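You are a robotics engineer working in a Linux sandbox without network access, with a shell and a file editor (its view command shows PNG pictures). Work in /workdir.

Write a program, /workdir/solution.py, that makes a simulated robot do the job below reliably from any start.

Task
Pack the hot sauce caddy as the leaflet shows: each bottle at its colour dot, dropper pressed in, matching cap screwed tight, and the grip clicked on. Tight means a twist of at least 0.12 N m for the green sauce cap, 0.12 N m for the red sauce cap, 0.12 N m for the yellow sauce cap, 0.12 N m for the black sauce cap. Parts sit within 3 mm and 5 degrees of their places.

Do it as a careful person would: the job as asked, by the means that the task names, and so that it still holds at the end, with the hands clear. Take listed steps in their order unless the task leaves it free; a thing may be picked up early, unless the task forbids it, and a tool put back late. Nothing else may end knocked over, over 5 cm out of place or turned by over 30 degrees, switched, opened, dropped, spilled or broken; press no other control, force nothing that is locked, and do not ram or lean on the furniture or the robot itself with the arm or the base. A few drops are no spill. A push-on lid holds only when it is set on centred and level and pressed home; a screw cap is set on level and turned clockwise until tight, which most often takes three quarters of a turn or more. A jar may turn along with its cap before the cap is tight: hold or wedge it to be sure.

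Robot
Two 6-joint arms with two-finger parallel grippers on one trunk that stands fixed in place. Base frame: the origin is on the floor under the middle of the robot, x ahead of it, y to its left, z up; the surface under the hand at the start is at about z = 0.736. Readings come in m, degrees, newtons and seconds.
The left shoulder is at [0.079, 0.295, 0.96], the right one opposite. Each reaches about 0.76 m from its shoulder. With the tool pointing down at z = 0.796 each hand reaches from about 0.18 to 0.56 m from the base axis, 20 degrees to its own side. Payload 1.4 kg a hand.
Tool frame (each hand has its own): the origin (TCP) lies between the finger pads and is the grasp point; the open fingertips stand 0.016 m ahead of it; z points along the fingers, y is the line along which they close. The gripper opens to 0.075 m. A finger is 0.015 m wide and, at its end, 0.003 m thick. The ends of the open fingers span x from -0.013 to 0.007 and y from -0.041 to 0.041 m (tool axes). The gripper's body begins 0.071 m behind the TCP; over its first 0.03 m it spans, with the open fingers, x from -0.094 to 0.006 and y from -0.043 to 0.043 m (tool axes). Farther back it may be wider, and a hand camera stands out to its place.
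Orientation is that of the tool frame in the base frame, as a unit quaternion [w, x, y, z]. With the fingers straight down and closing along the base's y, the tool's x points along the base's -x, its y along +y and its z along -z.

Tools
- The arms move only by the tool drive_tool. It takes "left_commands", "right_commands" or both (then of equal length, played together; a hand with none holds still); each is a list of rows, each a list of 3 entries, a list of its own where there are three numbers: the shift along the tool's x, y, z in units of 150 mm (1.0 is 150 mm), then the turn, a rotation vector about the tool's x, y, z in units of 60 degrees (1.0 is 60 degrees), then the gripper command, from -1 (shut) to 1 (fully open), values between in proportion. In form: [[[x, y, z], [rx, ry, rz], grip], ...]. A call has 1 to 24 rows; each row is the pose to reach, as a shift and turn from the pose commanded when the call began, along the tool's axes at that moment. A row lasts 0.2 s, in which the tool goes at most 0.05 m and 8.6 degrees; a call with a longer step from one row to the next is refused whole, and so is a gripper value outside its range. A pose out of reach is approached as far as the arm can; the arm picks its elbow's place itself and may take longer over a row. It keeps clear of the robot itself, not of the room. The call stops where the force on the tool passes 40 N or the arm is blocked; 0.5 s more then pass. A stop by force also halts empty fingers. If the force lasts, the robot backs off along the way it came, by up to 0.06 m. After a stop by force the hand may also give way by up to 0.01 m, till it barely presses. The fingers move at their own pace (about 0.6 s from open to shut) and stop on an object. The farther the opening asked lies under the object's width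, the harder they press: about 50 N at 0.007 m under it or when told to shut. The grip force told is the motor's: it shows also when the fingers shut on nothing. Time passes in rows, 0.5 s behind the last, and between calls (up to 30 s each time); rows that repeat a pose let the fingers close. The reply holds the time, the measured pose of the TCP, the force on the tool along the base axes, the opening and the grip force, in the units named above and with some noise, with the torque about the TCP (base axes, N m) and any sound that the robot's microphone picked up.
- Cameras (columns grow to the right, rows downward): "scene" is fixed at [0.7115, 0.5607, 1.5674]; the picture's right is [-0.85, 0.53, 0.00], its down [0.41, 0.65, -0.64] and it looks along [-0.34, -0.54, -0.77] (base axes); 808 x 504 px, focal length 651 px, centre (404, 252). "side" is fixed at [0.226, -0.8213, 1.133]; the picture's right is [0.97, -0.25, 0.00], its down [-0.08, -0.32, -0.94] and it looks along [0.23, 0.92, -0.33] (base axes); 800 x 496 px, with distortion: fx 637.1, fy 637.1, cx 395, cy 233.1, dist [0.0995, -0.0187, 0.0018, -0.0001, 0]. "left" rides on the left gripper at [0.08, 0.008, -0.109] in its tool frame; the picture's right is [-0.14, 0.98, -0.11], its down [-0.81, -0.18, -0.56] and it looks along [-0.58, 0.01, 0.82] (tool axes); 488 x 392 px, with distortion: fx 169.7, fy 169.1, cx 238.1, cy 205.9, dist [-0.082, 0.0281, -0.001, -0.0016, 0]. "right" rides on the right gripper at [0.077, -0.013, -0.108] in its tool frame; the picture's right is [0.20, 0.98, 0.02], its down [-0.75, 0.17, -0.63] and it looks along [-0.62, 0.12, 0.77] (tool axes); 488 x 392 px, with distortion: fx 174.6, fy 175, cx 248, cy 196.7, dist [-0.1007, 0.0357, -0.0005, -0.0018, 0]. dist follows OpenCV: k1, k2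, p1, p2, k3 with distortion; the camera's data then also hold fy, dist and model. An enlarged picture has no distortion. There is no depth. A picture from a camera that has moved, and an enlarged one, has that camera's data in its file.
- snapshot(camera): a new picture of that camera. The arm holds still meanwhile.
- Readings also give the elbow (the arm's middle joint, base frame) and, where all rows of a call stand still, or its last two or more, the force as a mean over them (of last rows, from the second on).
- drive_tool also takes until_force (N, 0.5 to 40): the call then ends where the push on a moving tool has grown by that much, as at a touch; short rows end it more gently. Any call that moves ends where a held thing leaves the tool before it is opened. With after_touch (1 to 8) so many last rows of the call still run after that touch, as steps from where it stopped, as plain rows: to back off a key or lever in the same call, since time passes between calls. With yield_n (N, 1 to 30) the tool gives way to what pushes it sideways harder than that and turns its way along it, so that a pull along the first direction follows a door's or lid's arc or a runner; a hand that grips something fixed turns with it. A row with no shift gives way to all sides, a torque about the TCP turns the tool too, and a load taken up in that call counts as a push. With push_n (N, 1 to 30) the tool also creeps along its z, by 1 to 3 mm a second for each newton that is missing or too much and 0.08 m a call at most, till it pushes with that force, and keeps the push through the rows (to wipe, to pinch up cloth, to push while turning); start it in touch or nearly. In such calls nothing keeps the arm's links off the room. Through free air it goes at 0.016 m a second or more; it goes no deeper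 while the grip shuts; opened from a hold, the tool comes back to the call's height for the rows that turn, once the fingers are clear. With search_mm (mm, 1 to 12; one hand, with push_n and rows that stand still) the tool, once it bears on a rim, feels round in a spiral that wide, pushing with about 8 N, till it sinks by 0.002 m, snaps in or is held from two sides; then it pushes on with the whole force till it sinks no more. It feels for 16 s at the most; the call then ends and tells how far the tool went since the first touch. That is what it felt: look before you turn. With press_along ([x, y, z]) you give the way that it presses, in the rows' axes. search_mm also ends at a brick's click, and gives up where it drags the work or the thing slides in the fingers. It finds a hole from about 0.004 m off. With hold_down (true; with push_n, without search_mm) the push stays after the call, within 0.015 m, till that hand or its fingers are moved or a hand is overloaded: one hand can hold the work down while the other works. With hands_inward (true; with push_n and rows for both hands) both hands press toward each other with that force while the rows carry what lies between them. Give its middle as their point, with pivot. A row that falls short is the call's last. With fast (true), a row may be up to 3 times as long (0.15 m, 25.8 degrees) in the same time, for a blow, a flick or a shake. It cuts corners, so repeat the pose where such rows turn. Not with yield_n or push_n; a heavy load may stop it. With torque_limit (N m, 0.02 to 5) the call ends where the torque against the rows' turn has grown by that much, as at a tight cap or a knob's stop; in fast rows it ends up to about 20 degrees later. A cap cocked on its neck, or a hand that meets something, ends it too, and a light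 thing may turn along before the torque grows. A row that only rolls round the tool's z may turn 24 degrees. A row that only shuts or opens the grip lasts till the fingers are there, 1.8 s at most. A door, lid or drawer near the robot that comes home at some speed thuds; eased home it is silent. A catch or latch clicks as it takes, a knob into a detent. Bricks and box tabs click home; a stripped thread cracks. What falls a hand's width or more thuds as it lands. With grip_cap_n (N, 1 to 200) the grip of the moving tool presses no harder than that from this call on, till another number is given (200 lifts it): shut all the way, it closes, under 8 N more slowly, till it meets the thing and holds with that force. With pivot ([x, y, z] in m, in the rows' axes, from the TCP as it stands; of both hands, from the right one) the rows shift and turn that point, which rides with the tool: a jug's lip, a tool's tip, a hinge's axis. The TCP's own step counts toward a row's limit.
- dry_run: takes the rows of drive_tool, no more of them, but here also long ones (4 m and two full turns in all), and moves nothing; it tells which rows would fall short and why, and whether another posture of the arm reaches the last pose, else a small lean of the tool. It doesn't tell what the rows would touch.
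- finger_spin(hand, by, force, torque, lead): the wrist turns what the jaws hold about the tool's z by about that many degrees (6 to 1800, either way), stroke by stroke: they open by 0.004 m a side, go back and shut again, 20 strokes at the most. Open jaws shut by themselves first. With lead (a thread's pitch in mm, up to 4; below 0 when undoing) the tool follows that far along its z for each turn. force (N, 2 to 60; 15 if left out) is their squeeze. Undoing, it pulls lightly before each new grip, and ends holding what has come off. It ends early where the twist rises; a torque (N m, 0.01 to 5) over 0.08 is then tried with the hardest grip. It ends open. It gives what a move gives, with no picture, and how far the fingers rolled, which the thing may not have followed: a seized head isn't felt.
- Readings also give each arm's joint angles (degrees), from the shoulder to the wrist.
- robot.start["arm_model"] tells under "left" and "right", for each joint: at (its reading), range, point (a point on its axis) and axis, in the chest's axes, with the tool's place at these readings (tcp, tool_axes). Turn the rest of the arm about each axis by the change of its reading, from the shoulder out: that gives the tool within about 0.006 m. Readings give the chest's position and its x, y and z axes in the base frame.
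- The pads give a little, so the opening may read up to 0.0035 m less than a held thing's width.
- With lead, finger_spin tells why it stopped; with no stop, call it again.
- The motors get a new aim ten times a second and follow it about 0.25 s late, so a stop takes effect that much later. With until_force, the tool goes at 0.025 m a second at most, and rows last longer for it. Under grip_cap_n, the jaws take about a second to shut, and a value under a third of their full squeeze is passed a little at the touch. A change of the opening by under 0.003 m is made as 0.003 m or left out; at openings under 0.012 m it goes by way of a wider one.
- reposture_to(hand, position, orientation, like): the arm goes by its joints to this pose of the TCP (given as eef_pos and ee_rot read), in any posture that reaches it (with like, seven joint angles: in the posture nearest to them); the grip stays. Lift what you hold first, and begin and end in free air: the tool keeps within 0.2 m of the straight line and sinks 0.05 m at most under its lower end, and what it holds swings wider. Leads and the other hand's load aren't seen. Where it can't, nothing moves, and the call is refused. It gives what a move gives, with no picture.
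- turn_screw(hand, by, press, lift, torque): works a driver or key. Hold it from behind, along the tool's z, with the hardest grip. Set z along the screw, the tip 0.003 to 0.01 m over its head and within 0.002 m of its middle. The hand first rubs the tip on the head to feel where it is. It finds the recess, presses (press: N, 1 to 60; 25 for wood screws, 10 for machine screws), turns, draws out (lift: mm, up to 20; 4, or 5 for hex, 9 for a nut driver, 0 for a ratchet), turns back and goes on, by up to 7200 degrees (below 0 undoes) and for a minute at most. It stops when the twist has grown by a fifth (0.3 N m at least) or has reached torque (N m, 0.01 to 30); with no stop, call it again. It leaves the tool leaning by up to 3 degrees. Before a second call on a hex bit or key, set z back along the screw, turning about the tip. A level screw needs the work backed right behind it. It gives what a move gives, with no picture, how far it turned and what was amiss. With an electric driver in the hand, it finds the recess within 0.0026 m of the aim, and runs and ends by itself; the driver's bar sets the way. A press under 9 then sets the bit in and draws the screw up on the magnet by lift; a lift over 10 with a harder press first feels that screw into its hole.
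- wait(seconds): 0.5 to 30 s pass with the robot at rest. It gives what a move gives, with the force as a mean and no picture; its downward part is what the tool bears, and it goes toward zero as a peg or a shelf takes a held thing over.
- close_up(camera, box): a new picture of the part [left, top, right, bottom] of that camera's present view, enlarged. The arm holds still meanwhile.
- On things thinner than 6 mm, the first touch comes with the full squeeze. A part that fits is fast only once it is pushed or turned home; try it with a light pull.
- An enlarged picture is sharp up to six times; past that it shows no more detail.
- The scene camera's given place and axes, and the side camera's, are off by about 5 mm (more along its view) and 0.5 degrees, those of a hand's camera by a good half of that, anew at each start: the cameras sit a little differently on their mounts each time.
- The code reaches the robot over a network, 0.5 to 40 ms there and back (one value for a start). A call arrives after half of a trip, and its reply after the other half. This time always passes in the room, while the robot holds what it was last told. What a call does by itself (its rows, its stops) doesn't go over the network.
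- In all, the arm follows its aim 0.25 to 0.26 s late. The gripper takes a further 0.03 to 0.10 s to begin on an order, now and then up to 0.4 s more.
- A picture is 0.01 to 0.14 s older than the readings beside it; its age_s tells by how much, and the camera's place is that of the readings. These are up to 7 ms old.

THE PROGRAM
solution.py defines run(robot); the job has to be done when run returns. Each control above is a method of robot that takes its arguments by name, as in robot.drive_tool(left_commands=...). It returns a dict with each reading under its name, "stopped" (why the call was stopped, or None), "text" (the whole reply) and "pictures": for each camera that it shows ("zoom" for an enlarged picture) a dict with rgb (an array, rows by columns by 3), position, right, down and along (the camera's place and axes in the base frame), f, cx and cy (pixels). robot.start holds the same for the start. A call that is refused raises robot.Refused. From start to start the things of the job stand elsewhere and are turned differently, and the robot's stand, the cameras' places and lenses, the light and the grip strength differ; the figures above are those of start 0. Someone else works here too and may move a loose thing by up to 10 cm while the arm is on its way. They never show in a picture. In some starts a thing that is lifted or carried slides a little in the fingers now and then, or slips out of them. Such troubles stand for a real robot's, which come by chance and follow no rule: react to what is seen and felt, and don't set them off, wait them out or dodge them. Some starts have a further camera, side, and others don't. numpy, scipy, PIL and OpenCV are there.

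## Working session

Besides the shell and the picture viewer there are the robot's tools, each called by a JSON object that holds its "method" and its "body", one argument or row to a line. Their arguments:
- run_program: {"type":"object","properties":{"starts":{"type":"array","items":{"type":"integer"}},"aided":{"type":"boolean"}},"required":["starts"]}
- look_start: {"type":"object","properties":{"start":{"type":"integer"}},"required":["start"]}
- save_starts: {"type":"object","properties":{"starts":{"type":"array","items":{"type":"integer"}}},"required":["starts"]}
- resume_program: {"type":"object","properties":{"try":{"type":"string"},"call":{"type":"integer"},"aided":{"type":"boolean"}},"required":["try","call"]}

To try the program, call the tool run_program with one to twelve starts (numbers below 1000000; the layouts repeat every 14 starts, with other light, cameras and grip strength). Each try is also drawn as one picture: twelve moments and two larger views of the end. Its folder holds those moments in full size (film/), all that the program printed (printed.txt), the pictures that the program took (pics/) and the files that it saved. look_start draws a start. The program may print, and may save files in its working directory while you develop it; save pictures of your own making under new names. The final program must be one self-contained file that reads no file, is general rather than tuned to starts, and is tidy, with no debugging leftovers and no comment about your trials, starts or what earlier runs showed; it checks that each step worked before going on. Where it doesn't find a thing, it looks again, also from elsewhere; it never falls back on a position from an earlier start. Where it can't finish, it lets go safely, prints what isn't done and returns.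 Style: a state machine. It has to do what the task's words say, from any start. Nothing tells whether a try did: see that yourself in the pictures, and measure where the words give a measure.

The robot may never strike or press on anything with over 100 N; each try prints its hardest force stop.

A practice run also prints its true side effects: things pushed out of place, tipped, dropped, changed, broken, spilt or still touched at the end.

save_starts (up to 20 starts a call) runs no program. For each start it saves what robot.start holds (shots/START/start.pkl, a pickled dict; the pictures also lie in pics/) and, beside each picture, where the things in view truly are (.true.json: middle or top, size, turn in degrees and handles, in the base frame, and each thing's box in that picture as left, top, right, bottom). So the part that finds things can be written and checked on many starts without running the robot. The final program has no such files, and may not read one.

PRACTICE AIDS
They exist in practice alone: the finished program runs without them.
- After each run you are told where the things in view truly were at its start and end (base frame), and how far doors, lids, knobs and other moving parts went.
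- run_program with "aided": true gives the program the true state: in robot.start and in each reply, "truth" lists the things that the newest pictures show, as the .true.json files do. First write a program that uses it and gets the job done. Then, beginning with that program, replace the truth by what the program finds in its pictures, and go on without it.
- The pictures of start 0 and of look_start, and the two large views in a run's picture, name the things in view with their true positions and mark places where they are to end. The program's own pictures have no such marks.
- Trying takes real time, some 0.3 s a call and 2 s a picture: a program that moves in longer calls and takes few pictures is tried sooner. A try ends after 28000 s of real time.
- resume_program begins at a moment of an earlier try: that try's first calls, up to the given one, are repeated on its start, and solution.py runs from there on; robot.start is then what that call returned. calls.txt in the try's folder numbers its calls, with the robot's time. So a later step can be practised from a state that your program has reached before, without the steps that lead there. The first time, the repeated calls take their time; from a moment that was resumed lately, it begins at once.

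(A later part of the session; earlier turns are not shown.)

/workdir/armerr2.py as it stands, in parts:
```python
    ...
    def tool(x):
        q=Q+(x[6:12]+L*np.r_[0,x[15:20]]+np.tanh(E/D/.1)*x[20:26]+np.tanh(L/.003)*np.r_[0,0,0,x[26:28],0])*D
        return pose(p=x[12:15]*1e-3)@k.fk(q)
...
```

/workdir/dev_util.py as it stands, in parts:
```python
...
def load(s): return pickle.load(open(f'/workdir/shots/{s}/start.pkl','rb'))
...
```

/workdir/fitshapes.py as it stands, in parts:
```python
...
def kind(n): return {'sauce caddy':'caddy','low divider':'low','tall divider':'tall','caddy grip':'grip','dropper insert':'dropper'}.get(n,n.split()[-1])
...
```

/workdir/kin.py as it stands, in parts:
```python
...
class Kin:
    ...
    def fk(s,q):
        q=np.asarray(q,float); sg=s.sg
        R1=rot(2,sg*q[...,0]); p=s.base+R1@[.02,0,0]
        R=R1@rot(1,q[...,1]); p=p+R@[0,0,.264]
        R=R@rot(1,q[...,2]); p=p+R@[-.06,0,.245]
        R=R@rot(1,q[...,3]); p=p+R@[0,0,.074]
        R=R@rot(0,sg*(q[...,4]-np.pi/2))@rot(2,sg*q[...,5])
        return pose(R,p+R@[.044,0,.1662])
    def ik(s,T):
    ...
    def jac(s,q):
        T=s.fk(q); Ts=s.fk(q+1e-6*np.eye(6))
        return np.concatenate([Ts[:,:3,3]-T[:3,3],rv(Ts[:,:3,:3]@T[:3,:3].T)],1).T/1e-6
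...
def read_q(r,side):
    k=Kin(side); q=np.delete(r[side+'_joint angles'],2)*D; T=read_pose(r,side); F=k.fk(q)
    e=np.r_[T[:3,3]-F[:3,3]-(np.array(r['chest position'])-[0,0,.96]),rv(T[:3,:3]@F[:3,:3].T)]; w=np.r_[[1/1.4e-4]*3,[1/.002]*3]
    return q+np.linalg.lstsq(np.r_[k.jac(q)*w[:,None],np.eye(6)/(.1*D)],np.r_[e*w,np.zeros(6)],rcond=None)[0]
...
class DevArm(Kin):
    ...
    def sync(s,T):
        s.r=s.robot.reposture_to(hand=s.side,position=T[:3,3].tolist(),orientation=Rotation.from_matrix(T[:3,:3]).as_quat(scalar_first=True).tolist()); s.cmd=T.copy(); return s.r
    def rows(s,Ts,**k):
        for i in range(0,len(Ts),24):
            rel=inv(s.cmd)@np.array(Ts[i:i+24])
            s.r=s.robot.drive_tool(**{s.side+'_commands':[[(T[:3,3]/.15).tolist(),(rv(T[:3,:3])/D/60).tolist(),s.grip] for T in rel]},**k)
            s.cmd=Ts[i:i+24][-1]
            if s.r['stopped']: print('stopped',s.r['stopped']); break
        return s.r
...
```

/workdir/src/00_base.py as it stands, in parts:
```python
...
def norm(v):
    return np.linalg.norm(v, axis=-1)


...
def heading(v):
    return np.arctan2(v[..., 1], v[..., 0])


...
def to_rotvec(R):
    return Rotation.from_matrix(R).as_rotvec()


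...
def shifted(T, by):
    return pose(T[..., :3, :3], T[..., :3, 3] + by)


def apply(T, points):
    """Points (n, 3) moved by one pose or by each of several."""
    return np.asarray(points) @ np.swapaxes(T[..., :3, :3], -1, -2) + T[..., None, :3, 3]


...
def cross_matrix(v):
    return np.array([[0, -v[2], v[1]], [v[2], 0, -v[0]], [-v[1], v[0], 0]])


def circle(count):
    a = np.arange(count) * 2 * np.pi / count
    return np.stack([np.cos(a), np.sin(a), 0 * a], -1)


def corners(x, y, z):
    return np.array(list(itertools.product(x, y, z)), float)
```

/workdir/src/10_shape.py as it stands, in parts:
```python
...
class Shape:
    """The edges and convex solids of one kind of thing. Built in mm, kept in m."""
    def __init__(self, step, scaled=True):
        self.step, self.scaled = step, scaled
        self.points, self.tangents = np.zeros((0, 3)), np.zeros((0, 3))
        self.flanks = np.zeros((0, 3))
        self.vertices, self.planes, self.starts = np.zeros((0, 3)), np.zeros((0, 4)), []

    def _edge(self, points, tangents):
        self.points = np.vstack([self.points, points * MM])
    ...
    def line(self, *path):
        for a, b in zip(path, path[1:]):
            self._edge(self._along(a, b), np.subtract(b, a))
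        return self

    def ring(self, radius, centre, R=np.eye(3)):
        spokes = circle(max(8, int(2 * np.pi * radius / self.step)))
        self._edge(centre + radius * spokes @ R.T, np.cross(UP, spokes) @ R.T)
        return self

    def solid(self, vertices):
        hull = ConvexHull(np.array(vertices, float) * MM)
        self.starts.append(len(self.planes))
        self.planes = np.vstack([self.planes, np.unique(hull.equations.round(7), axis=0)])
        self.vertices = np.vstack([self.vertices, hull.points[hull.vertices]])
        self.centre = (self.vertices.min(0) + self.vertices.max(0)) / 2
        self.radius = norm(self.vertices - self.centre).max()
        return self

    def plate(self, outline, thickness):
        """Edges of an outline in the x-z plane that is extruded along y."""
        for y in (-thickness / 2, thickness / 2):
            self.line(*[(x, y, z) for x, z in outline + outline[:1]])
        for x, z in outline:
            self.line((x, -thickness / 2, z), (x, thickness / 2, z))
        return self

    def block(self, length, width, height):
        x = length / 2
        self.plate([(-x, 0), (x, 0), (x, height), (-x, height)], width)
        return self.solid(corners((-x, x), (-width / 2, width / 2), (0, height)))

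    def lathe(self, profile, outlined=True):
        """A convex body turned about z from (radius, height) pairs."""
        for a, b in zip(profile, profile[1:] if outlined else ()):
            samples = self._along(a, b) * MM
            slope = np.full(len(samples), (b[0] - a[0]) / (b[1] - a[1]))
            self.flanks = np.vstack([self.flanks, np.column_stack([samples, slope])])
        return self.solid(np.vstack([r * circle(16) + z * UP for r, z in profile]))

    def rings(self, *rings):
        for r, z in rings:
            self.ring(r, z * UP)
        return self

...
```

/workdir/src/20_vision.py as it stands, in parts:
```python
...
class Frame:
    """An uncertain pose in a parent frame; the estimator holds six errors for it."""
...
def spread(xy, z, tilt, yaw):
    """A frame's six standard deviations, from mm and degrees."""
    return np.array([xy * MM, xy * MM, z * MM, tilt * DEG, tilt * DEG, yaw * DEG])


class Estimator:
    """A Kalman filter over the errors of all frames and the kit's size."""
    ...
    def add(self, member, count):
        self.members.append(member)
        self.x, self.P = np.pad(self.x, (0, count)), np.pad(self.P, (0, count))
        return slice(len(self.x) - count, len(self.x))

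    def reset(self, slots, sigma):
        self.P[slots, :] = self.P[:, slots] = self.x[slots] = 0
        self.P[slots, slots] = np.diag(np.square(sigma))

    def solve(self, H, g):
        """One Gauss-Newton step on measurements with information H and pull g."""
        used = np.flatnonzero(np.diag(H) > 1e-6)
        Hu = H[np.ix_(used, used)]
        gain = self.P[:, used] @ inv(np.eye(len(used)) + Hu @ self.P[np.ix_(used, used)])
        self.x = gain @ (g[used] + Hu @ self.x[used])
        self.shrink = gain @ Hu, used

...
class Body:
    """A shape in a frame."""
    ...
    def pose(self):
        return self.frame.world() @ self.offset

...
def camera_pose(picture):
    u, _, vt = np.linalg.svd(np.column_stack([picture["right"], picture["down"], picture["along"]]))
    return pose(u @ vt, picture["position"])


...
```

```bash
cd /workdir && cat > tmp/fr.py <<'E'
import sys; sys.path.insert(0,'/workdir')
import pickle
from kin import *
np.set_printoptions(precision=2,suppress=True,linewidth=200,floatmode='fixed',sign=' ')
def lever(k,q):
    z=lambda q:(k.fk(q)@[-.04,0,-.14,1])[...,2]
    return -(z(q+1e-6*np.eye(6))-z(q))/1e-6
for s in(3,11,12):
  F=pickle.load(open(f'runs/010_start{s}/fit.pkl','rb'))
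  for side in('left','right'):
    G=[g for g in F['G'].values() if g['side']==side]; k=Kin(side)
    Q=np.array([read_q(g['r'],side) for g in G]); E=(np.array([k.ik(g['cmd']) for g in G])-Q)/D; L=np.array([lever(k,q) for q in Q])
    dq=np.diff(Q,axis=0)/D; E=E[1:];L=L[1:]
    out=[]
    for j in range(6):
        m=np.abs(dq[:,j])>3; sg=np.sign(dq[m,j]); l=L[m,j]
        A=np.c_[sg,np.ones(m.sum())] if j in(0,5) else np.c_[sg,sg*np.abs(l),l]
        c=np.linalg.lstsq(A,E[m,j],rcond=None)[0]; out.append('%s %.2f'%(c,(A@c-E[m,j]).std()))
    print(s,side[0],' |'.join(out))
print(np.abs(L).mean(0))
E
python3 tmp/fr.py; ls runs; tail -n 5 runs/010_start3/calls.txt; python3 -c "
import pickle
F=pickle.load(open('runs/010_start3/fit.pkl','rb'))
print([g for g in F['G'].values() if g['side']][3]['r']['text'])"
```

```text
3 l [ 0.16  0.01] 0.13 |[-0.10  3.10 -0.48] 0.16 |[-0.07  2.81 -0.57] 0.27 |[ 0.54  5.66  1.78] 0.22 |[  0.48  10.48 -10.60] 0.14 |[ 0.52  0.02] 0.13
3 r [ 0.21  0.05] 0.22 |[-0.16  3.57 -0.42] 0.15 |[ 1.96 -3.72 -0.08] 0.17 |[ 0.51  5.60 -3.58] 0.18 |[ 0.43 14.82 -6.48] 0.13 |[ 0.50  0.00] 0.12
11 l [ 0.26  0.06] 0.14 |[-0.21  3.71 -0.29] 0.16 |[ 0.91 -0.01 -0.62] 0.23 |[ 0.60  2.03 -0.50] 0.17 |[  0.66   3.18 -21.09] 0.10 |[ 0.57 -0.02] 0.12
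11 r [ 0.20 -0.02] 0.19 |[ 0.04  2.94 -0.31] 0.16 |[ 1.83 -3.30 -0.33] 0.20 |[ 0.72 -0.90 -3.40] 0.16 |[  0.48  12.78 -10.55] 0.13 |[ 0.61 -0.01] 0.13
12 l [ 0.15  0.05] 0.22 |[-0.72  5.08 -0.27] 0.34 |[ 1.80 -2.85 -1.30] 0.66 |[ 0.53  8.43  1.83] 0.47 |[  0.72  10.12 -11.38] 0.15 |[ 0.59 -0.00] 0.17
12 r [ 0.12  0.01] 0.27 |[-0.41  4.35 -0.40] 0.24 |[ 0.86  0.08 -0.18] 0.44 |[ 0.56  1.57 -4.90] 0.36 |[  0.66   0.46 -22.99] 0.16 |[ 0.64 -0.02] 0.20
[ 0.00  0.34  0.29  0.04  0.01  0.00]
002_start0
003_start0
006_start0
006_start3
006_start5
006_start9
007_start8
008_start8
009_start0
010_start11
010_start12
010_start3
467 245.9 s snapshot
468 245.9 s close_up
469 246.0 s close_up
470 246.0 s close_up
471 249.8 s drive_tool
time: 18.6
left_eef_pos: [0.3963, 0.0745, 0.9987]
left_ee_rot: [-0.021, -0.453, 0.888, -0.075]
left_force: [3.3, -1.3, 1.1]
left_mean force: [3.34, -1.28, 1.35]
left_ft_torque: [-0.03, 0.03, -0.01]
left_finger_gap: 0.0
left_grasp_force: 33.3
left_joint angles: [24.8, 26.1, 0.0, 69.7, 78.9, 82.7, 79.2]
left_elbow: [0.184, 0.2432, 1.1969]
right_eef_pos: [0.2467, -0.5498, 1.0008]
right_ee_rot: [0.0, 0.42, 0.907, -0.004]
right_force: [-1.3, 2.8, -2.6]
right_mean force: [-2.1, 2.03, -1.69]
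right_ft_torque: [-0.01, 0.0, -0.01]
right_finger_gap: 0.075
right_grasp_force: 0.2
right_joint angles: [-52.6, 18.7, 0.0, 77.9, 83.2, 90.4, -2.9]
right_elbow: [0.124, -0.3829, 1.21]
left joints allow a turn about the tool's z of: [210.0, -30.0]
chest position: [-0.0003, -0.0, 0.9599]
chest axes: [[1.0, 0.0, 0.0], [0.0, 1.0, 0.0], [0.0, 0.0, 1.0]]
```

```bash
cd /workdir && cat > tmp/kp.py <<'E'
import sys; sys.path.insert(0,'/workdir')
import pickle
from kin import *
np.set_printoptions(precision=2,suppress=True,linewidth=200,floatmode='fixed',sign=' ')
def lever(k,q):
    z=lambda q:(k.fk(q)@[-.04,0,-.14,1])[...,2]
    return -(z(q+1e-6*np.eye(6))-z(q))/1e-6
for s in(3,11,12):
  F=pickle.load(open(f'runs/010_start{s}/fit.pkl','rb'))
  for side in('left','right'):
    G=[g for g in F['G'].values() if g['side']==side and side+'_mean force' in g['r']]; k=Kin(side)
    Q=np.array([read_q(g['r'],side) for g in G]); E=(np.array([k.ik(g['cmd']) for g in G])-Q); L=np.array([lever(k,q) for q in Q])
    tau=np.array([k.jac(q).T@np.r_[g['r'][side+'_mean force'],g['r'][side+'_ft_torque']] for q,g in zip(Q,G)])
    out=[]
    for j in range(6):
        A=np.c_[E[:,j],L[:,j]] if j else np.c_[E[:,j],np.ones(len(E))]
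        c=np.linalg.lstsq(A,tau[:,j],rcond=None)[0]; out.append('%s %.2f'%(c,(A@c-tau[:,j]).std()))
    print(s,side[0],' |'.join(out))
E
python3 tmp/kp.py; python3 -c "
from dev_util import *
s=load(0); print([k for k in s]); print(s['arm_model']['right']); print({k:v for k,v in s['pictures']['left'].items() if k!='rgb'})"
```

```text
3 l [-19.90  -0.05] 0.17 |[ 12.06   0.15] 0.29 |[-58.11  -0.15] 0.35 |[ 11.92   1.37] 0.62 |[-2.94 -0.28] 0.06 |[ -2.26 -12.59] 0.07
3 r [-18.80   0.02] 0.22 |[ 18.87   0.35] 0.17 |[-60.00   0.56] 0.29 |[ 28.40   7.12] 0.65 |[-0.55  0.94] 0.07 |[-3.90  7.00] 0.11
11 l [-19.84  -0.05] 0.18 |[ 13.10   0.21] 0.27 |[-55.94  -0.18] 0.31 |[ 17.69   2.69] 0.66 |[-1.75 -0.78] 0.06 |[ -3.04 -22.29] 0.07
11 r [-27.10   0.01] 0.20 |[ 18.53   0.26] 0.16 |[-60.40   0.04] 0.29 |[ 29.93   5.65] 0.65 |[-1.70 -0.78] 0.05 |[-5.04  5.95] 0.10
12 l [-12.79  -0.07] 0.18 |[ 13.27   0.26] 0.27 |[-39.15  -0.34] 0.54 |[ 12.28   2.89] 0.65 |[-1.78 -0.21] 0.06 |[ -2.85 -17.35] 0.07
12 r [-25.86   0.01] 0.21 |[ 16.67   0.30] 0.17 |[-52.02   0.51] 0.42 |[ 28.13   6.84] 0.65 |[-2.13  0.28] 0.06 |[-3.04 11.55] 0.10
['stopped', 'text', 'time', 'left_eef_pos', 'left_ee_rot', 'left_force', 'left_ft_torque', 'left_finger_gap', 'left_grasp_force', 'left_joint angles', 'left_elbow', 'right_eef_pos', 'right_ee_rot', 'right_force', 'right_ft_torque', 'right_finger_gap', 'right_grasp_force', 'right_joint angles', 'right_elbow', 'chest position', 'chest axes', 'pictures', 'arm_model']
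{'at': [34.59, 21.4, 0.0, 82.49, 76.15, 89.29, 33.78], 'range': [[-148.0, 173.0], [-88.0, 118.0], [0.0, 0.0], [2.0, 175.0], [-88.0, 88.0], [2.0, 178.0], [-118.0, 118.0]], 'point': [[0.06, -0.3, -0.0409], [0.0765, -0.2886, 0.0], [0.0765, -0.2886, 0.0], [0.1558, -0.2339, 0.2458], [0.3634, -0.0907, 0.2452], [0.3959, -0.0684, 0.1712], [0.3631, -0.0904, 0.1359]], 'axis': [[0.0, 0.0, 1.0], [-0.5677, 0.8232, 0.0], [0.0, 0.0, 0.0], [-0.5677, 0.8232, 0.0], [-0.5677, 0.8232, 0.0], [-0.8232, -0.5677, 0.0008], [-0.0076, 0.0097, -0.9999]], 'slides': [False, False, False, False, False, False, False], 'tcp': [0.3181, -0.0898, 0.0052], 'tool_axes': [[-0.9999, -0.0142, 0.0075], [-0.0141, 0.9999, 0.0098], [-0.0076, 0.0097, -0.9999]]}
{'position': array([0.2488, 0.2245, 1.0745]), 'right': array([0.1421, 0.9834, 0.1122]), 'down': array([ 0.8057, -0.1809,  0.564 ]), 'along': array([ 0.5749,  0.0102, -0.8181]), 'f': 169.7, 'cx': 238.1, 'cy': 205.9, 'fy': 169.1, 'dist': array([-0.082 ,  0.0281, -0.001 , -0.0016,  0.    ]), 'model': 'radial', 'age_s': 0.026}
```

```bash
cd /workdir && python3 - <<'E'
import re
p='src/10_shape.py'; s=open(p).read()
s=s.replace('''        self.vertices, self.planes, self.starts = np.zeros((0, 3)), np.zeros((0, 4)), []
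''','''        self.vertices, self.planes, self.starts = np.zeros((0, 3)), np.zeros((0, 4)), []
        self.triangles = []
''')
s=s.replace('''        self.vertices = np.vstack([self.vertices, hull.points[hull.vertices]])
''','''        self.vertices = np.vstack([self.vertices, hull.points[hull.vertices]])
        self.triangles += list(hull.points[hull.simplices])
''')
s+='''
    def cloud(self, spacing):
        """Points spread over the surface."""
        points = [self.vertices]
        for triangle in self.triangles:
            n = int(norm(triangle - np.roll(triangle, 1, 0)).max() / spacing * 1.5) + 1
            shares = [(i, j, n - i - j) for i in range(n + 1) for j in range(n + 1 - i)]
            points.append(np.array(shares) / n @ triangle)
        points = np.vstack(points)
        return points[np.unique(np.round(points / spacing), axis=0, return_index=True)[1]]
'''
open(p,'w').write(s)
E
cat > src/30_kit.py <<'E'


# ---------------------------------------------------------------- the kit (mm at its nominal size)

COLOURS = ("green", "red", "yellow", "black")
CELLS = ((-1, -1), (1, -1), (-1, 1), (1, 1))
FLOOR, RIM, DOT_X, DOT_Y = 6.8, 54.4, 30.5, 27.5
MOUTH, HEAD_TOP, BOARD_TOP = 138.0, 176.0, 10.0


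def mirrored(half):
    return half + [(-x, z) for x, z in half[::-1]]


def caddy_shape():
    x, y, inner_x, inner_y, groove, half_slot = 66, 60, 58.1, 52.1, 3.9, 3.4
    shape = Shape(5).plate(mirrored([(x, 0), (x, RIM)]), 2 * y).solid(corners((-x, x), (-y, y), (0, FLOOR)))
    for u in (-1, 1):
        shape.solid(corners((u * x, u * (inner_x + groove)), (-y, y), (0, RIM)))
        shape.solid(corners((-x, x), (u * y, u * (inner_y + groove)), (0, RIM)))
    wall = [(inner_x + groove, 0), (inner_x + groove, half_slot), (inner_x, half_slot), (inner_x, inner_y),
            (half_slot, inner_y), (half_slot, inner_y + groove), (0, inner_y + groove)]
    for cell in CELLS:
        m = np.array([*cell, 1])
        shape.solid(m * corners((inner_x, x), (half_slot, y), (0, RIM)))
        shape.solid(m * corners((half_slot, x), (inner_y, y), (0, RIM)))
        for z in (FLOOR, RIM):
            shape.line(*[m * (*p, z) for p in wall])
        for p in wall[2:5]:
            shape.line(m * (*p, FLOOR), m * (*p, RIM))
        shape.ring(11.9, m * (DOT_X, DOT_Y, FLOOR + 0.1))
        shape.ring(8.8, m * (34, y + 0.1, 35), rot(0, np.pi / 2))
    return shape


def low_divider_shape():
    faces = (-2.95, 2.95)
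    shape = Shape(3).plate(mirrored([(55.3, 0), (55.3, 45.6), (3.7, 45.6), (3.7, 22)]), 5.9)
    for u in (-1, 1):
        shape.solid(corners((u * 55.3, u * 3.7), faces, (0, 45.6)))
    return shape.solid(corners((-55.3, 55.3), faces, (0, 22)))


def tall_divider_shape():
    faces = (-2.95, 2.95)
    outline = [(3.6, 23.8), (3.6, 0), (61.3, 0), (61.3, 49.7), (24.8, 150), (24.8, HEAD_TOP)]
    shape = Shape(4).plate(mirrored(outline), 5.9)
    for u in (-1, 1):
        shape.solid(corners((u * 61.3, u * 3.6), faces, (0, 49.7)))
    shape.solid([(x, y, z) for x, z in mirrored([(61.3, 23.8)] + outline[3:5]) for y in faces])
    return shape.solid(corners((-24.8, 24.8), faces, (49.7, HEAD_TOP)))


def grip_shape():
    return Shape(3).block(83.6, 21.6, 23.4)


def bottle_shape():
    shape = Shape(3).lathe([(21, 0), (21.3, 5), (21.3, 17.7)]).lathe([(22.15, 17.7), (22.15, 60)])
    shape.lathe([(21.35, 60), (21.35, 76), (18.2, 90), (13.6, 102), (10.6, 115)])
    shape.lathe([(10.5, 115.3), (10.5, MOUTH)], outlined=False)
    return shape.rings((21.1, 1), (22.15, 17.7), (22.15, 60), (10.6, 115))


def cap_shape():
    profile = [(13.9, 0), (13.9, 27.8), (12.15, 29.9)]
    return Shape(1.5).lathe(profile).rings(*profile)


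def dropper_shape():
    shape = Shape(1.2).lathe([(5.4, 0), (6.9, 2.5), (6.9, 5.8)]).lathe([(10.2, 5.8), (10.2, 8.8)])
    shape.lathe([(6.4, 8.8), (6.4, 16), (4.9, 17.5)])
    return shape.rings((10.2, 5.8), (10.2, 8.8), (6.4, 16), (1.4, 17.5))


def board_shape():
    return Shape(8).block(220, 287, BOARD_TOP)


def parts_board_shape():
    shape = Shape(8).block(270, 208, BOARD_TOP)
    for x in (32, 100):
        shape.solid(corners((x - 11.5, x + 11.5), (-43, 43), (0, BOARD_TOP + 18)))
    for y in (-75, -25, 25, 75):
        shape.ring(10, (-102, y, BOARD_TOP + 8))
    return shape


# ---------------------------------------------------------------- the hand (mm, tool axes)

def finger_shape(u):
    """One finger, from its inner face outward."""
    m = np.array([1, u, 1])
    tip, middle = corners((7, -6), (0, 3), (16,)), corners((7.5, -33), (0, 7), (-12,))
    root = corners((9, -62), (0, 20), (-40,))
    shape = Shape(2, scaled=False).solid(m * np.vstack([tip, middle])).solid(m * np.vstack([middle, root]))
    return shape.solid(m * corners((9, -93), (0, 26), (-39, -68)))


def finger_outline(u):
    """The edges of a finger that its own camera sees against the room."""
    m = np.array([1, u, 1])
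    shape = Shape(2, scaled=False).line(*m * [(7.1, 2, 11.2), (7.6, 6.35, -14.9), (9.5, 18.9, -47.7)])
    shape.line(*m * [(4, 0.2, 15.6), (-6.05, -0.2, 14.15), (-29.1, 0.4, -12.3)])
    return shape.solid(m * corners((5, -4), (0.5, 1.5), (13, -45)))


def palm_shape():
    shape = Shape(3, scaled=False).solid(corners((8, -94), (-45, 45), (-62, -90)))
    shape.solid(corners((-10, -80), (-33, 33), (-85, -240)))
    shape.solid(corners((-10, -130), (-33, 33), (-135, -200)))
    return shape


def camera_shape(place):
    """The hand camera on its stalk."""
    x, y, z = place / MM
    shape = Shape(3, scaled=False).solid(corners((-10, x), (y / 2 - 14, y / 2 + 14), (-115, -135)))
    return shape.solid(corners((x - 12, x + 24), (y - 22, y + 22), (z - 26, z + 12)))
E
cat > src/40_arm.py <<'E'


# ---------------------------------------------------------------- arms

DOWN = np.diag([-1.0, 1.0, -1.0])
WIDEST = 0.075


class Trouble(Exception):
    """A step went wrong and has to be taken up afresh."""


class Arm:
    """One arm: its kinematics, the errors of its readings, and how it is driven.

    The arm is also the frame of its tool. Its errors are six joint offsets, a shift, the sag of
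    four joints under gravity, and six small joint errors that fade as the arm moves on.
    """

    LOW = np.array([-147, -87, 20, -87.7, 3, -117.5]) * DEG
    HIGH = np.array([172, 117, 174, 87.7, 177, 117.5]) * DEG
    STIFFNESS = np.array([80, 80, 80, 25, 15, 15])
    FRICTION = np.array([0.35, 1.2, 0.8, 0.6, 0.65, 0.55]) * DEG
    BACKLASH = np.array([0.135, 0.04, 0.01, 0.03, 0.07, 0.05]) * DEG
    JITTER = np.array([0.05, 0.05, 0.05, 0.08, 0.1, 0.08]) * DEG
    HAND = np.array([0.044, 0, 0.1662])

    def __init__(self, station, side):
        self.station, self.side, self.estimator = station, side, station.estimator
        self.sign = -1 if side == "left" else 1
        self.base = np.array([0.06, -0.3 * self.sign, 0.96])
        self.slots = self.estimator.add(self, 19)
        self.errors = np.r_[np.zeros(9), np.array([1, 0.5, 3.3, 10]) * DEG, np.zeros(6)]
        self.estimator.reset(self.slots, np.r_[np.array([0.5, 0.6, 0.5, 2.8, 1.8, 1.8]) * DEG, [5 * MM] * 3,
                                               np.array([0.6, 1, 2.5, 15]) * DEG, self.JITTER])
        home = self.joints_for(pose(DOWN, (0.33, -0.18 * self.sign, 0.9)))
        self.slide = -self.jacobian(home)[:3] @ self.bending(home) * (np.arange(19) < 13)
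        self.slide[:, 6:9] = np.eye(3)

        start = station.robot.start
        mount = inv(self.pose_in(start)) @ camera_pose(start["pictures"][side])
        self.mount = Frame(self.estimator, self, mount, spread(2.8, 3.2, 0.3, 0.3))
        self.fingers = [Body(finger_shape(u), self) for u in (-1, 1)]
        self.palm, self.stalk = Body(palm_shape(), self), Body(camera_shape(mount[:3, 3]), self)
        fine, coarse = (self.fingers[1].shape.cloud(spacing * MM) for spacing in (5, 13))
        self.finger_points = np.vstack([fine[fine[:, 2] > -0.02], coarse[coarse[:, 2] <= -0.02]])
        self.palm_points = np.vstack([body.shape.cloud(22 * MM) for body in (self.palm, self.stalk)])

        self.held, self.opening, self.lost_aim = None, WIDEST, True
        self.droop, self.friction = np.zeros(6), self.FRICTION.copy()
        self.aim = self.q = self.joints_for(self.pose_in(start))
        self.read(start)

    # kinematics as the motors read them

    def forward(self, q):
        R = rot(2, self.sign * q[..., 0])
        p = self.base + R @ [0.02, 0, 0]
        for joint, link in ((1, [0, 0, 0.264]), (2, [-0.06, 0, 0.245]), (3, [0, 0, 0.074])):
            R = R @ rot(1, q[..., joint])
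            p = p + R @ link
        R = R @ rot(0, self.sign * (q[..., 4] - np.pi / 2)) @ rot(2, self.sign * q[..., 5])
        return pose(R, p + R @ self.HAND)

    def joints_for(self, T):
        wrist = T[..., :3, 3] - T[..., :3, :3] @ self.HAND - self.base
        turn = heading(wrist)
        M = rot(2, -turn) @ T[..., :3, :3]
        pitch = np.arctan2(M[..., 0, 2], M[..., 2, 2]) % (2 * np.pi)
        out, up = norm(wrist[..., :2]) - 0.02 - 0.074 * np.sin(pitch), wrist[..., 2] - 0.074 * np.cos(pitch)
        upper, fore = 0.264, np.hypot(0.06, 0.245)
        bend = np.arccos(np.clip((out ** 2 + up ** 2 - upper ** 2 - fore ** 2) / (2 * upper * fore), -1, 1))
        shoulder = np.arctan2(out, up) - np.arctan2(fore * np.sin(bend), upper + fore * np.cos(bend))
        elbow = bend + np.arctan2(0.06, 0.245)
        yaw, roll = -np.arcsin(np.clip(M[..., 1, 2], -1, 1)), np.arctan2(M[..., 1, 0], M[..., 1, 1])
        return np.stack([self.sign * turn, shoulder, elbow, pitch - shoulder - elbow,
                         self.sign * yaw + np.pi / 2, self.sign * roll], -1)

    def jacobian(self, q):
        T, moved = self.forward(q), self.forward(q + 1e-6 * np.eye(6))
        return np.hstack([moved[:, :3, 3] - T[:3, 3], to_rotvec(moved[:, :3, :3] @ T[:3, :3].T)]).T / 1e-6

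    def levers(self, q):
        """The lever of the hand's weight about each joint."""
        heights = self.forward(q + 1e-6 * np.eye(7, 6))[:, 2] @ [-0.04, 0, -0.14, 1]
        return (heights[6] - heights[:6]) / 1e-6

    def slack(self, q):
        """How far the joints are from their nearest limit."""
        return np.minimum(q - self.LOW, self.HIGH - q).min(-1)

    # the true pose

    def bending(self, q):
        return np.hstack([np.eye(6), np.zeros((6, 3)), np.diag(self.levers(q))[:, 1:5], np.eye(6)])

    def world(self):
        errors = self.errors + self.estimator.x[self.slots]
        if not np.array_equal(errors, self._errors):
            T = self.forward(self.q + self.bent @ errors - self.BACKLASH * self.sense)
            self._errors, self._world = errors, shifted(T, self.slide @ errors)
        return self._world

    def twist(self):
        M = np.zeros((6, len(self.estimator.x)))
        M[:, self.slots] = self._twist
        return M

    def absorb(self):
        self.errors = self.errors + self.estimator.x[self.slots]

    def rough_solve(self, T):
        """Joint readings near those that put the tool truly at each pose."""
        return self.joints_for(shifted(T, -self.slide @ self.errors)) - self.bent @ self.errors

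    def solve(self, T):
        """The joint readings that put the tool truly at a pose."""
        q = self.rough_solve(T)
        q = q + (self.bent - self.bending(q)) @ self.errors
        step = q + self.BACKLASH * self.sense - self.q
        return q + self.BACKLASH * np.where(np.abs(step) > 0.03 * DEG, np.sign(step), self.sense)

    def points(self, opening):
        """Points on the hand, and on what it holds, in the tool's axes."""
        finger = self.finger_points + [0, opening / 2, 0]
        points = [finger, finger * [1, -1, 1], self.palm_points]
        if self.held:
            points.append(apply(inv(self.world()) @ self.held.sized, self.held.kind.cloud))
        return np.vstack(points)

    # readings and commands

    def pose_in(self, reply):
        R = Rotation.from_quat(np.roll(reply[self.side + "_ee_rot"], -1)).as_matrix()
        return pose(R, reply[self.side + "_eef_pos"])

    def read(self, reply):
        q, T = np.delete(reply[self.side + "_joint angles"], 2) * DEG, self.pose_in(reply)
        F = shifted(self.forward(q), reply["chest position"] - self.base * UP)
        weights = np.repeat([1 / 1.4e-4, 1 / 0.002], 3)
        J = self.jacobian(q)
        miss = np.r_[T[:3, 3] - F[:3, 3], to_rotvec(T[:3, :3] @ F[:3, :3].T)]
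        q += np.linalg.solve(J.T * weights ** 2 @ J + np.eye(6) / (0.1 * DEG) ** 2, J.T @ (weights ** 2 * miss))
        keep = np.exp(-np.abs(q - self.q).sum() / (60 * DEG))
        self.errors[13:] *= keep
        self.estimator.fade(slice(self.slots.start + 13, self.slots.stop), keep, self.JITTER)
        self.sense = np.clip(getattr(self, "sense", 0) + (q - self.q) / self.BACKLASH, -1, 1)
        self.q, self.bent, self._errors = q, self.bending(q), None
        J[:3] += cross_matrix(T[:3, 3]) @ J[3:]
        self._twist = J @ self.bent + np.pad(self.slide, ((0, 3), (0, 0)))
        self.gap = reply[self.side + "_finger_gap"]
        self.force = np.array(reply.get(self.side + "_mean force") or reply[self.side + "_force"])
        for u, finger in zip((-1, 1), self.fingers):
            finger.offset = pose(p=(0, u * (self.gap + MM) / 2, 0))

    def send(self, aims, **options):
        """Plays rows of joint aims."""
        aims = np.clip(aims, self.LOW, self.HIGH)
        grip = float(np.clip(2 * self.opening / WIDEST - 1, -1, 1))
        rows = []
        for a, b in zip([self.aim, *aims], aims):
            step = inv(self.forward(a)) @ self.forward(b)
            count = int(max(norm(step[:3, 3]) / 0.045, norm(to_rotvec(step[:3, :3])) / (7.7 * DEG))) + 1
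            rows += list(np.linspace(a, b, count + 1)[1:])
        for first in range(0, len(rows), 24):
            chunk = np.array(rows[first:first + 24])
            commands = [[(T[:3, 3] / 0.15).tolist(), (to_rotvec(T[:3, :3]) / (60 * DEG)).tolist(), grip]
                        for T in inv(self.forward(self.aim)) @ self.forward(chunk)]
            reply = self.station.call("drive_tool", **{self.side + "_commands": commands}, **options)
            self.aim = chunk[-1]
            if reply["stopped"]:
                self.aim, self.lost_aim = self.q, True
                raise Trouble(f"the {self.side} arm was stopped: {reply['stopped']}")

    def regain_aim(self):
        """After a stop the commanded pose is unknown; an absolute move makes it known again."""
        self.aim = np.clip(self.q, self.LOW + DEG, self.HIGH - DEG)
        T = self.forward(self.aim)
        self.station.call("reposture_to", hand=self.side, position=T[:3, 3].tolist(),
                          orientation=np.roll(Rotation.from_matrix(T[:3, :3]).as_quat(), 1).tolist(),
                          like=np.insert(self.aim / DEG, 2, 0).tolist())
        self.lost_aim = False

    def lead(self, q, sense):
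        """How far the aim has to lie ahead of joints that slide in the given sense."""
        width = self.friction.copy()
        width[1] *= np.clip(self.levers(q)[1] / 0.35, 0.5, 1.6)
        return self.droop + sense * width

    def follow(self, path, push=np.zeros(6), free=True, rest=2):
        """Takes the joints along a path, leading each by its friction."""
        aims, anchor, aim, sense = [], self.q, self.aim - self.pushed, np.zeros(6)
        for q, ahead in zip(path, [*path[1:], path[-1]]):
            moving = np.abs(ahead - anchor) > 0.04 * DEG
            sense, anchor = np.where(moving, np.sign(ahead - anchor), sense), np.where(moving, ahead, anchor)
            aims.append(np.where(sense != 0, q + self.lead(q, sense), aim))
        ramp = np.linspace(self.pushed, push, len(aims) + 1)[1:]
        self.pushed = push
        self.send([*(aims + ramp), *[aims[-1] + push] * rest])
        if free:
            miss = np.clip(self.aim - self.q - self.lead(self.q, sense), -0.4 * DEG, 0.4 * DEG) * np.abs(sense)
            self.droop = np.clip(self.droop + 0.3 * miss, -DEG, DEG)
            self.friction = np.clip(self.friction + 0.2 * miss * sense, self.FRICTION / 3, self.FRICTION * 2)
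    pushed = np.zeros(6)
E
python3 - <<'E'
p='/workdir/src/20_vision.py'; s=open(p).read()
s=s.replace('''    def solve(self, H, g):''','''    def fade(self, slots, keep, sigma):
        self.P[slots, :] *= keep
        self.P[:, slots] *= keep
        self.P[slots, slots] += np.diag(np.square(sigma)) * (1 - keep ** 2)

    def solve(self, H, g):''')
open(p,'w').write(s)
E
cat > solution.py <<'E'
import sys,pickle
for f in('00_base','10_shape','20_vision','30_kit','40_arm'): exec(open(f'/workdir/src/{f}.py').read())
class St:
    def __init__(s,robot):
        s.robot=robot; s.estimator=Estimator(); s.arms=[Arm(s,x) for x in('left','right')]
    def call(s,name,**k):
        r=getattr(s.robot,name)(**k)
        for a in s.arms: a.read(r)
        return r
def run(robot):
    st=St(robot); a=st.arms[1]; a.regain_aim(); rng=np.random.default_rng(0); log=[]
    def go(q,n,tag,**k):
        q0=a.q.copy(); aim0=a.aim.copy(); u=np.linspace(0,1,n+1)[1:,None]
        a.follow(q0+(q-q0)*u,**k); log.append((tag,q0,aim0,q,a.aim.copy(),a.q.copy(),a.friction.copy(),a.droop.copy()))
    T=pose(rot(2,.3)@DOWN@rot(1,-.3),[.42,-.15,1.0]); qh=a.joints_for(T); go(qh,10,'big')
    for size,n,N in((10,4,25),(3,2,30),(1,1,40)):
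        for i in range(N): go(a.joints_for(shifted(T,rng.normal(size=3)*size*MM)),n,size)
    for back,n in((3,2),(8,3),(8,8)):
      for i in range(10):
        go(qh-back*.2*DEG,2,'back',free=False); go(qh,n,('ilc',back,n),free=False)
    pickle.dump(log,open('log.pkl','wb'))
E
```

```text
(no output)
```

{"method": "run_program", "body": {
  "starts": [3,9],
  "aided": true
}}

```text
start 3: the program ran to its end; ended at 226 s after 157 calls; force stops 0; side effects: none; picture: runs/011_start3/film.png
truly, at the start (base frame, m): sauce caddy middle [0.524, 0.031, 0.76], turned -26.0 degrees; low divider middle [0.524, -0.172, 0.766], turned 81.0 degrees; tall divider middle [0.569, -0.164, 0.828], turned 83.0 degrees; green sauce bottle middle [0.513, 0.287, 0.81], turned 59.0 degrees; red sauce bottle middle [0.624, 0.279, 0.81], turned 135.0 degrees; yellow sauce bottle middle [0.584, 0.231, 0.81], turned 77.0 degrees; black sauce bottle middle [0.488, 0.204, 0.81], turned -177.0 degrees; caddy grip middle [0.452, -0.077, 0.755], turned 142.0 degrees; dropper insert middle [0.442, -0.253, 0.752], turned 44.0 degrees; green sauce cap middle [0.398, 0.306, 0.758], turned 20.0 degrees; dropper insert middle [0.364, -0.094, 0.742], turned 77.0 degrees; red sauce cap middle [0.483, 0.474, 0.748], turned 124.0 degrees; dropper insert middle [0.535, -0.289, 0.742], turned -43.0 degrees; yellow sauce cap middle [0.42, 0.226, 0.758], turned 83.0 degrees; dropper insert middle [0.633, -0.229, 0.742], turned 44.0 degrees; black sauce cap middle [0.413, 0.268, 0.758], turned -89.0 degrees
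truly, at the end (base frame, m): sauce caddy middle [0.524, 0.031, 0.76], turned -26.0 degrees; low divider middle [0.524, -0.172, 0.766], turned 81.0 degrees; tall divider middle [0.569, -0.164, 0.828], turned 83.0 degrees; green sauce bottle middle [0.513, 0.287, 0.81], turned 59.0 degrees; red sauce bottle middle [0.624, 0.279, 0.81], turned 135.0 degrees; yellow sauce bottle middle [0.584, 0.231, 0.81], turned 77.0 degrees; black sauce bottle middle [0.488, 0.204, 0.81], turned -177.0 degrees; caddy grip middle [0.452, -0.077, 0.755], turned 142.0 degrees; dropper insert middle [0.442, -0.253, 0.752], turned 44.0 degrees; green sauce cap middle [0.398, 0.306, 0.758], turned 20.0 degrees; dropper insert middle [0.364, -0.094, 0.742], turned 77.0 degrees; red sauce cap middle [0.483, 0.474, 0.748], turned 124.0 degrees; dropper insert middle [0.535, -0.289, 0.742], turned -43.0 degrees; yellow sauce cap middle [0.42, 0.226, 0.758], turned 83.0 degrees; dropper insert middle [0.633, -0.229, 0.742], turned 44.0 degrees; black sauce cap middle [0.413, 0.268, 0.758], turned -89.0 degrees

start 9: the program ran to its end; ended at 228 s after 157 calls; force stops 0; side effects: none; picture: runs/011_start9/film.png
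truly, at the start (base frame, m): sauce caddy middle [0.535, 0.013, 0.768], turned -17.0 degrees; low divider middle [0.503, -0.206, 0.773], turned 73.0 degrees; tall divider middle [0.574, -0.228, 0.842], turned 73.0 degrees; green sauce bottle middle [0.505, 0.201, 0.822], turned -142.0 degrees; red sauce bottle middle [0.583, 0.171, 0.822], turned -83.0 degrees; yellow sauce bottle middle [0.478, 0.303, 0.822], turned 110.0 degrees; black sauce bottle middle [0.582, 0.288, 0.822], turned 107.0 degrees; caddy grip middle [0.409, -0.189, 0.762], turned 47.0 degrees; dropper insert middle [0.4, -0.129, 0.758], turned -67.0 degrees; green sauce cap middle [0.407, 0.236, 0.765], turned -98.0 degrees; dropper insert middle [0.618, -0.203, 0.758], turned -54.0 degrees; red sauce cap middle [0.402, 0.411, 0.754], turned 162.0 degrees; dropper insert middle [0.451, -0.288, 0.758], turned 136.0 degrees; yellow sauce cap middle [0.372, 0.192, 0.765], turned 94.0 degrees; dropper insert middle [0.365, -0.258, 0.758], turned 92.0 degrees; black sauce cap middle [0.393, 0.308, 0.765], turned -153.0 degrees
truly, at the end (base frame, m): sauce caddy middle [0.535, 0.013, 0.768], turned -17.0 degrees; low divider middle [0.503, -0.206, 0.773], turned 73.0 degrees; tall divider middle [0.574, -0.228, 0.842], turned 73.0 degrees; green sauce bottle middle [0.505, 0.201, 0.822], turned -142.0 degrees; red sauce bottle middle [0.583, 0.171, 0.822], turned -83.0 degrees; yellow sauce bottle middle [0.478, 0.303, 0.822], turned 110.0 degrees; black sauce bottle middle [0.582, 0.288, 0.822], turned 107.0 degrees; caddy grip middle [0.409, -0.189, 0.762], turned 47.0 degrees; dropper insert middle [0.4, -0.129, 0.758], turned -67.0 degrees; green sauce cap middle [0.407, 0.236, 0.765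], turned -98.0 degrees; dropper insert middle [0.618, -0.203, 0.758], turned -54.0 degrees; red sauce cap middle [0.402, 0.411, 0.754], turned 162.0 degrees; dropper insert middle [0.451, -0.288, 0.758], turned 136.0 degrees; yellow sauce cap middle [0.372, 0.192, 0.765], turned 94.0 degrees; dropper insert middle [0.365, -0.258, 0.758], turned 92.0 degrees; black sauce cap middle [0.393, 0.308, 0.765], turned -153.0 degrees
```

```bash
cd /workdir && cat > tmp/an.py <<'E'
import sys; sys.path.insert(0,'/workdir')
import pickle
from kin import *
np.set_printoptions(precision=2,suppress=True,linewidth=200,floatmode='fixed',sign=' ')
k=Kin('right')
for s in(3,9):
    L=pickle.load(open(f'runs/011_start{s}/log.pkl','rb'))
    for tag in(10,3,1,('ilc',3,2),('ilc',8,3),('ilc',8,8)):
        l=[x for x in L if x[0]==tag]; q=np.array([x[3] for x in l]); g=np.array([x[5] for x in l]); e=(k.fk(g)-k.fk(q))[:,:3,3]*1e3
        print(s,tag,'mean',e.mean(0),'sd',e.std(0),'joint sd',((g-q)/D).std(0),'fr',l[-1][6]/D)
im=np.full((600,1200,3),255,np.uint8); import cv2
for j in range(6):
    ox,oy=j%3*400+200,j//3*300+150; cv2.line(im,(ox-190,oy),(ox+190,oy),(200,200,200)); cv2.line(im,(ox,oy-140),(ox,oy+140),(200,200,200))
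    for x in L:
        cv2.circle(im,(int(ox+np.clip((x[5]-x[1])[j]/D,-1.9,1.9)*100),int(oy-(x[4]-x[5])[j]/D*80)),2,(0,0,255) if type(x[0])==int else (255,0,0),-1)
cv2.imwrite('tmp/a.png',im)
E
python3 tmp/an.py
```

```text
3 10 mean [-0.05 -0.10 -0.20] sd [ 0.65  0.71  0.89] joint sd [ 0.11  0.19  0.32  0.25  0.13  0.09] fr [ 0.37  1.10  0.84  0.67  0.47  0.46]
3 3 mean [-0.03  0.01  0.02] sd [ 0.72  0.86  0.76] joint sd [ 0.12  0.21  0.31  0.23  0.13  0.14] fr [ 0.35  1.17  0.83  0.56  0.39  0.56]
3 1 mean [-0.01 -0.03 -0.02] sd [ 0.78  0.79  0.82] joint sd [ 0.13  0.18  0.24  0.20  0.06  0.12] fr [ 0.24  1.10  0.75  0.57  0.28  0.39]
3 ('ilc', 3, 2) mean [ 1.36 -0.84  1.03] sd [ 0.61  0.23  0.54] joint sd [ 0.08  0.15  0.21  0.11  0.12  0.07] fr [ 0.24  1.10  0.75  0.57  0.28  0.39]
3 ('ilc', 8, 3) mean [ 0.62 -0.93  0.58] sd [ 0.79  0.34  1.08] joint sd [ 0.04  0.09  0.18  0.10  0.10  0.10] fr [ 0.24  1.10  0.75  0.57  0.28  0.39]
3 ('ilc', 8, 8) mean [ 0.06 -0.50  0.62] sd [ 0.77  0.19  0.84] joint sd [ 0.10  0.15  0.20  0.08  0.14  0.11] fr [ 0.24  1.10  0.75  0.57  0.28  0.39]
9 10 mean [ 0.01 -0.18 -0.12] sd [ 0.80  0.68  0.77] joint sd [ 0.11  0.19  0.24  0.20  0.15  0.14] fr [ 0.37  1.10  0.82  0.59  0.39  0.46]
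9 3 mean [-0.15 -0.03 -0.12] sd [ 0.77  0.86  1.06] joint sd [ 0.13  0.17  0.28  0.24  0.10  0.16] fr [ 0.37  1.22  0.99  0.66  0.40  0.57]
9 1 mean [-0.01  0.06 -0.02] sd [ 0.70  0.77  0.75] joint sd [ 0.12  0.14  0.24  0.15  0.07  0.14] fr [ 0.18  1.21  0.94  0.70  0.26  0.53]
9 ('ilc', 3, 2) mean [-0.18 -0.17 -0.81] sd [ 0.65  0.47  0.97] joint sd [ 0.03  0.18  0.22  0.22  0.04  0.07] fr [ 0.18  1.21  0.94  0.70  0.26  0.53]
9 ('ilc', 8, 3) mean [-0.15 -0.95 -0.58] sd [ 0.34  0.54  0.59] joint sd [ 0.09  0.13  0.13  0.12  0.12  0.08] fr [ 0.18  1.21  0.94  0.70  0.26  0.53]
9 ('ilc', 8, 8) mean [ 0.40 -1.65  0.26] sd [ 0.39  0.38  0.68] joint sd [ 0.08  0.13  0.12  0.14  0.12  0.08] fr [ 0.18  1.21  0.94  0.70  0.26  0.53]
```

View /workdir/tmp/a.png

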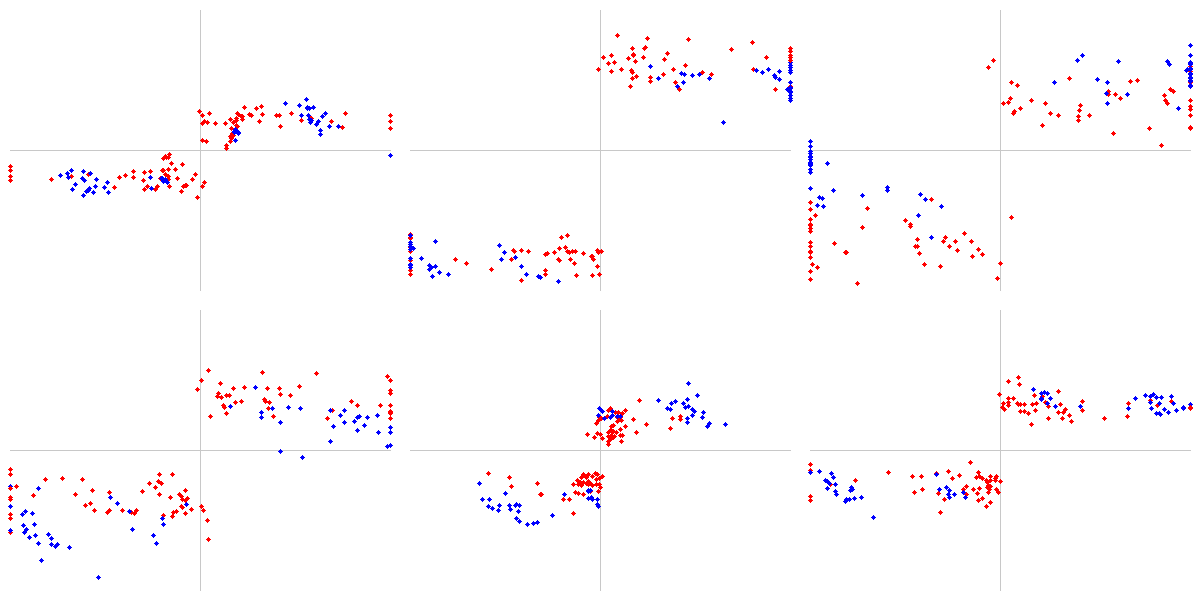

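```bash
cd /workdir && python3 - <<'E'
p='src/40_arm.py'; s=open(p).read()
i=s.index('    def follow(')
s=s[:i]+'''    def follow(self, path, push=np.zeros(6), shy=0.0, rest=2):
        """Takes the joints along a path, leading each by its friction; push is a further lead that presses."""
        aims, anchor, sense = [], self.q, np.zeros(6)
        for q, ahead in zip(path, [*path[1:], path[-1]]):
            moving = np.abs(ahead - anchor) > 0.02 * DEG
            sense, anchor = np.where(moving, np.sign(ahead - anchor), sense), np.where(moving, ahead, anchor)
            aims.append(q + self.lead(q, sense) - shy * sense * self.SCATTER)
        ramp = np.linspace(self.push, push, len(aims) + 1)[1:]
        self.push = push
        self.send([*(aims + ramp), *[aims[-1] + push] * rest])
        return sense

    def learn_friction(self, sense):
        """Corrects the leads from where a move through free air has ended."""
        miss = np.clip(self.aim - self.q - self.lead(self.q, sense), -0.5 * DEG, 0.5 * DEG) * np.abs(sense)
        self.droop = np.clip(self.droop + 0.15 * miss, -DEG, DEG)
        self.friction = np.clip(self.friction + 0.1 * miss * sense, self.FRICTION / 2, self.FRICTION * 2)

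    def settle(self, T, tolerance, points=None, upright=0.5, tries=12):
        """Moves as few joints as will do until points that ride on the tool are where pose T puts them."""
        points = 0.02 * circle(4) if points is None else points
        weights, shy = np.array([1, 1, upright]), np.full(6, 0.8)
        for attempt in range(tries + 1):
            here = apply(self.world(), points)
            miss = ((apply(T, points) - here) * weights).ravel()
            worst = norm(miss.reshape(-1, 3)).max()
            if worst < tolerance or attempt == tries:
                return worst
            if worst > 3 * MM:
                self.learn_friction(self.follow(np.linspace(self.q, self.solve(T), 3)[1:], rest=1))
                continue
            J = self.jacobian(self.q).T
            A = ((J[:, None, :3] + np.cross(J[:, None, 3:], here - self.world()[:3, 3])) * weights).reshape(6, -1).T
            options = []
            for used in itertools.product((0, 1), repeat=6):
                step = np.linalg.lstsq(A * used, miss, rcond=1e-3)[0]
                risk = 0.15 * np.sum((A * used * self.SCATTER) ** 2)
                if any(used) and self.slack(self.q + step) > min(self.slack(self.q), DEG) - 1e-6:
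                    options.append((np.sum((A @ step - miss) ** 2) + risk, tuple(step)))
            step, before = np.array(min(options)[1]), self.q
            step += self.BACKLASH * (np.sign(step) - self.sense) * (np.abs(step) > 1e-6)
            sense = self.follow([before + step], shy=shy, rest=1)
            shy = np.where(np.abs(self.q - before) < 0.3 * np.abs(step * sense), shy - 0.6, np.maximum(shy, 0.4))
'''
s=s.replace("    HAND = np","    SCATTER = np.array([0.11, 0.16, 0.22, 0.17, 0.11, 0.11]) * DEG\n    HAND = np")
s=s.replace("self.droop, self.friction = np.zeros(6), self.FRICTION.copy()","self.droop, self.push, self.sense = np.zeros((3, 6))\n        self.friction = self.FRICTION")
s=s.replace('getattr(self, "sense", 0)','self.sense').replace("[0.35, 1.2, 0.8, 0.6, 0.65, 0.55]","[0.37, 1.12, 0.84, 0.62, 0.5, 0.5]")
open(p,'w').write(s)
p='solution.py'; s=open(p).read()
s=s[:s.index('    def go(')]+'''    T=pose(rot(2,.3)@DOWN@rot(1,-.3),[.42,-.15,1.0]); qh=a.joints_for(T); a.follow(np.linspace(a.q,qh,10))
    np.set_printoptions(precision=2,suppress=True,linewidth=200)
    for pts in(None,np.array([[.06,0,.17],[-.06,0,.17],[0,0,.1]])):
      out=[]
      for i in range(10):
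        G=shifted(T,rng.normal(size=3)*8*MM); n=st.n; w=a.settle(G,.4*MM,pts,.25); out.append((st.n-n,round(float(w/MM),2)))
      print(out)
    for rest in(0,16):
      out=[]
      for i in range(8):
        a.follow([qh-DEG],rest=0); a.follow(np.linspace(a.q,qh,4),rest=rest); out.append(a.forward(a.q)[:3,3]/MM)
      print(rest,np.std(out,0))
'''
s=s.replace("        r=getattr","        s.n=getattr(s,'n',0)+1; r=getattr")
open(p,'w').write(s)
E
```

```text
(no output)
```

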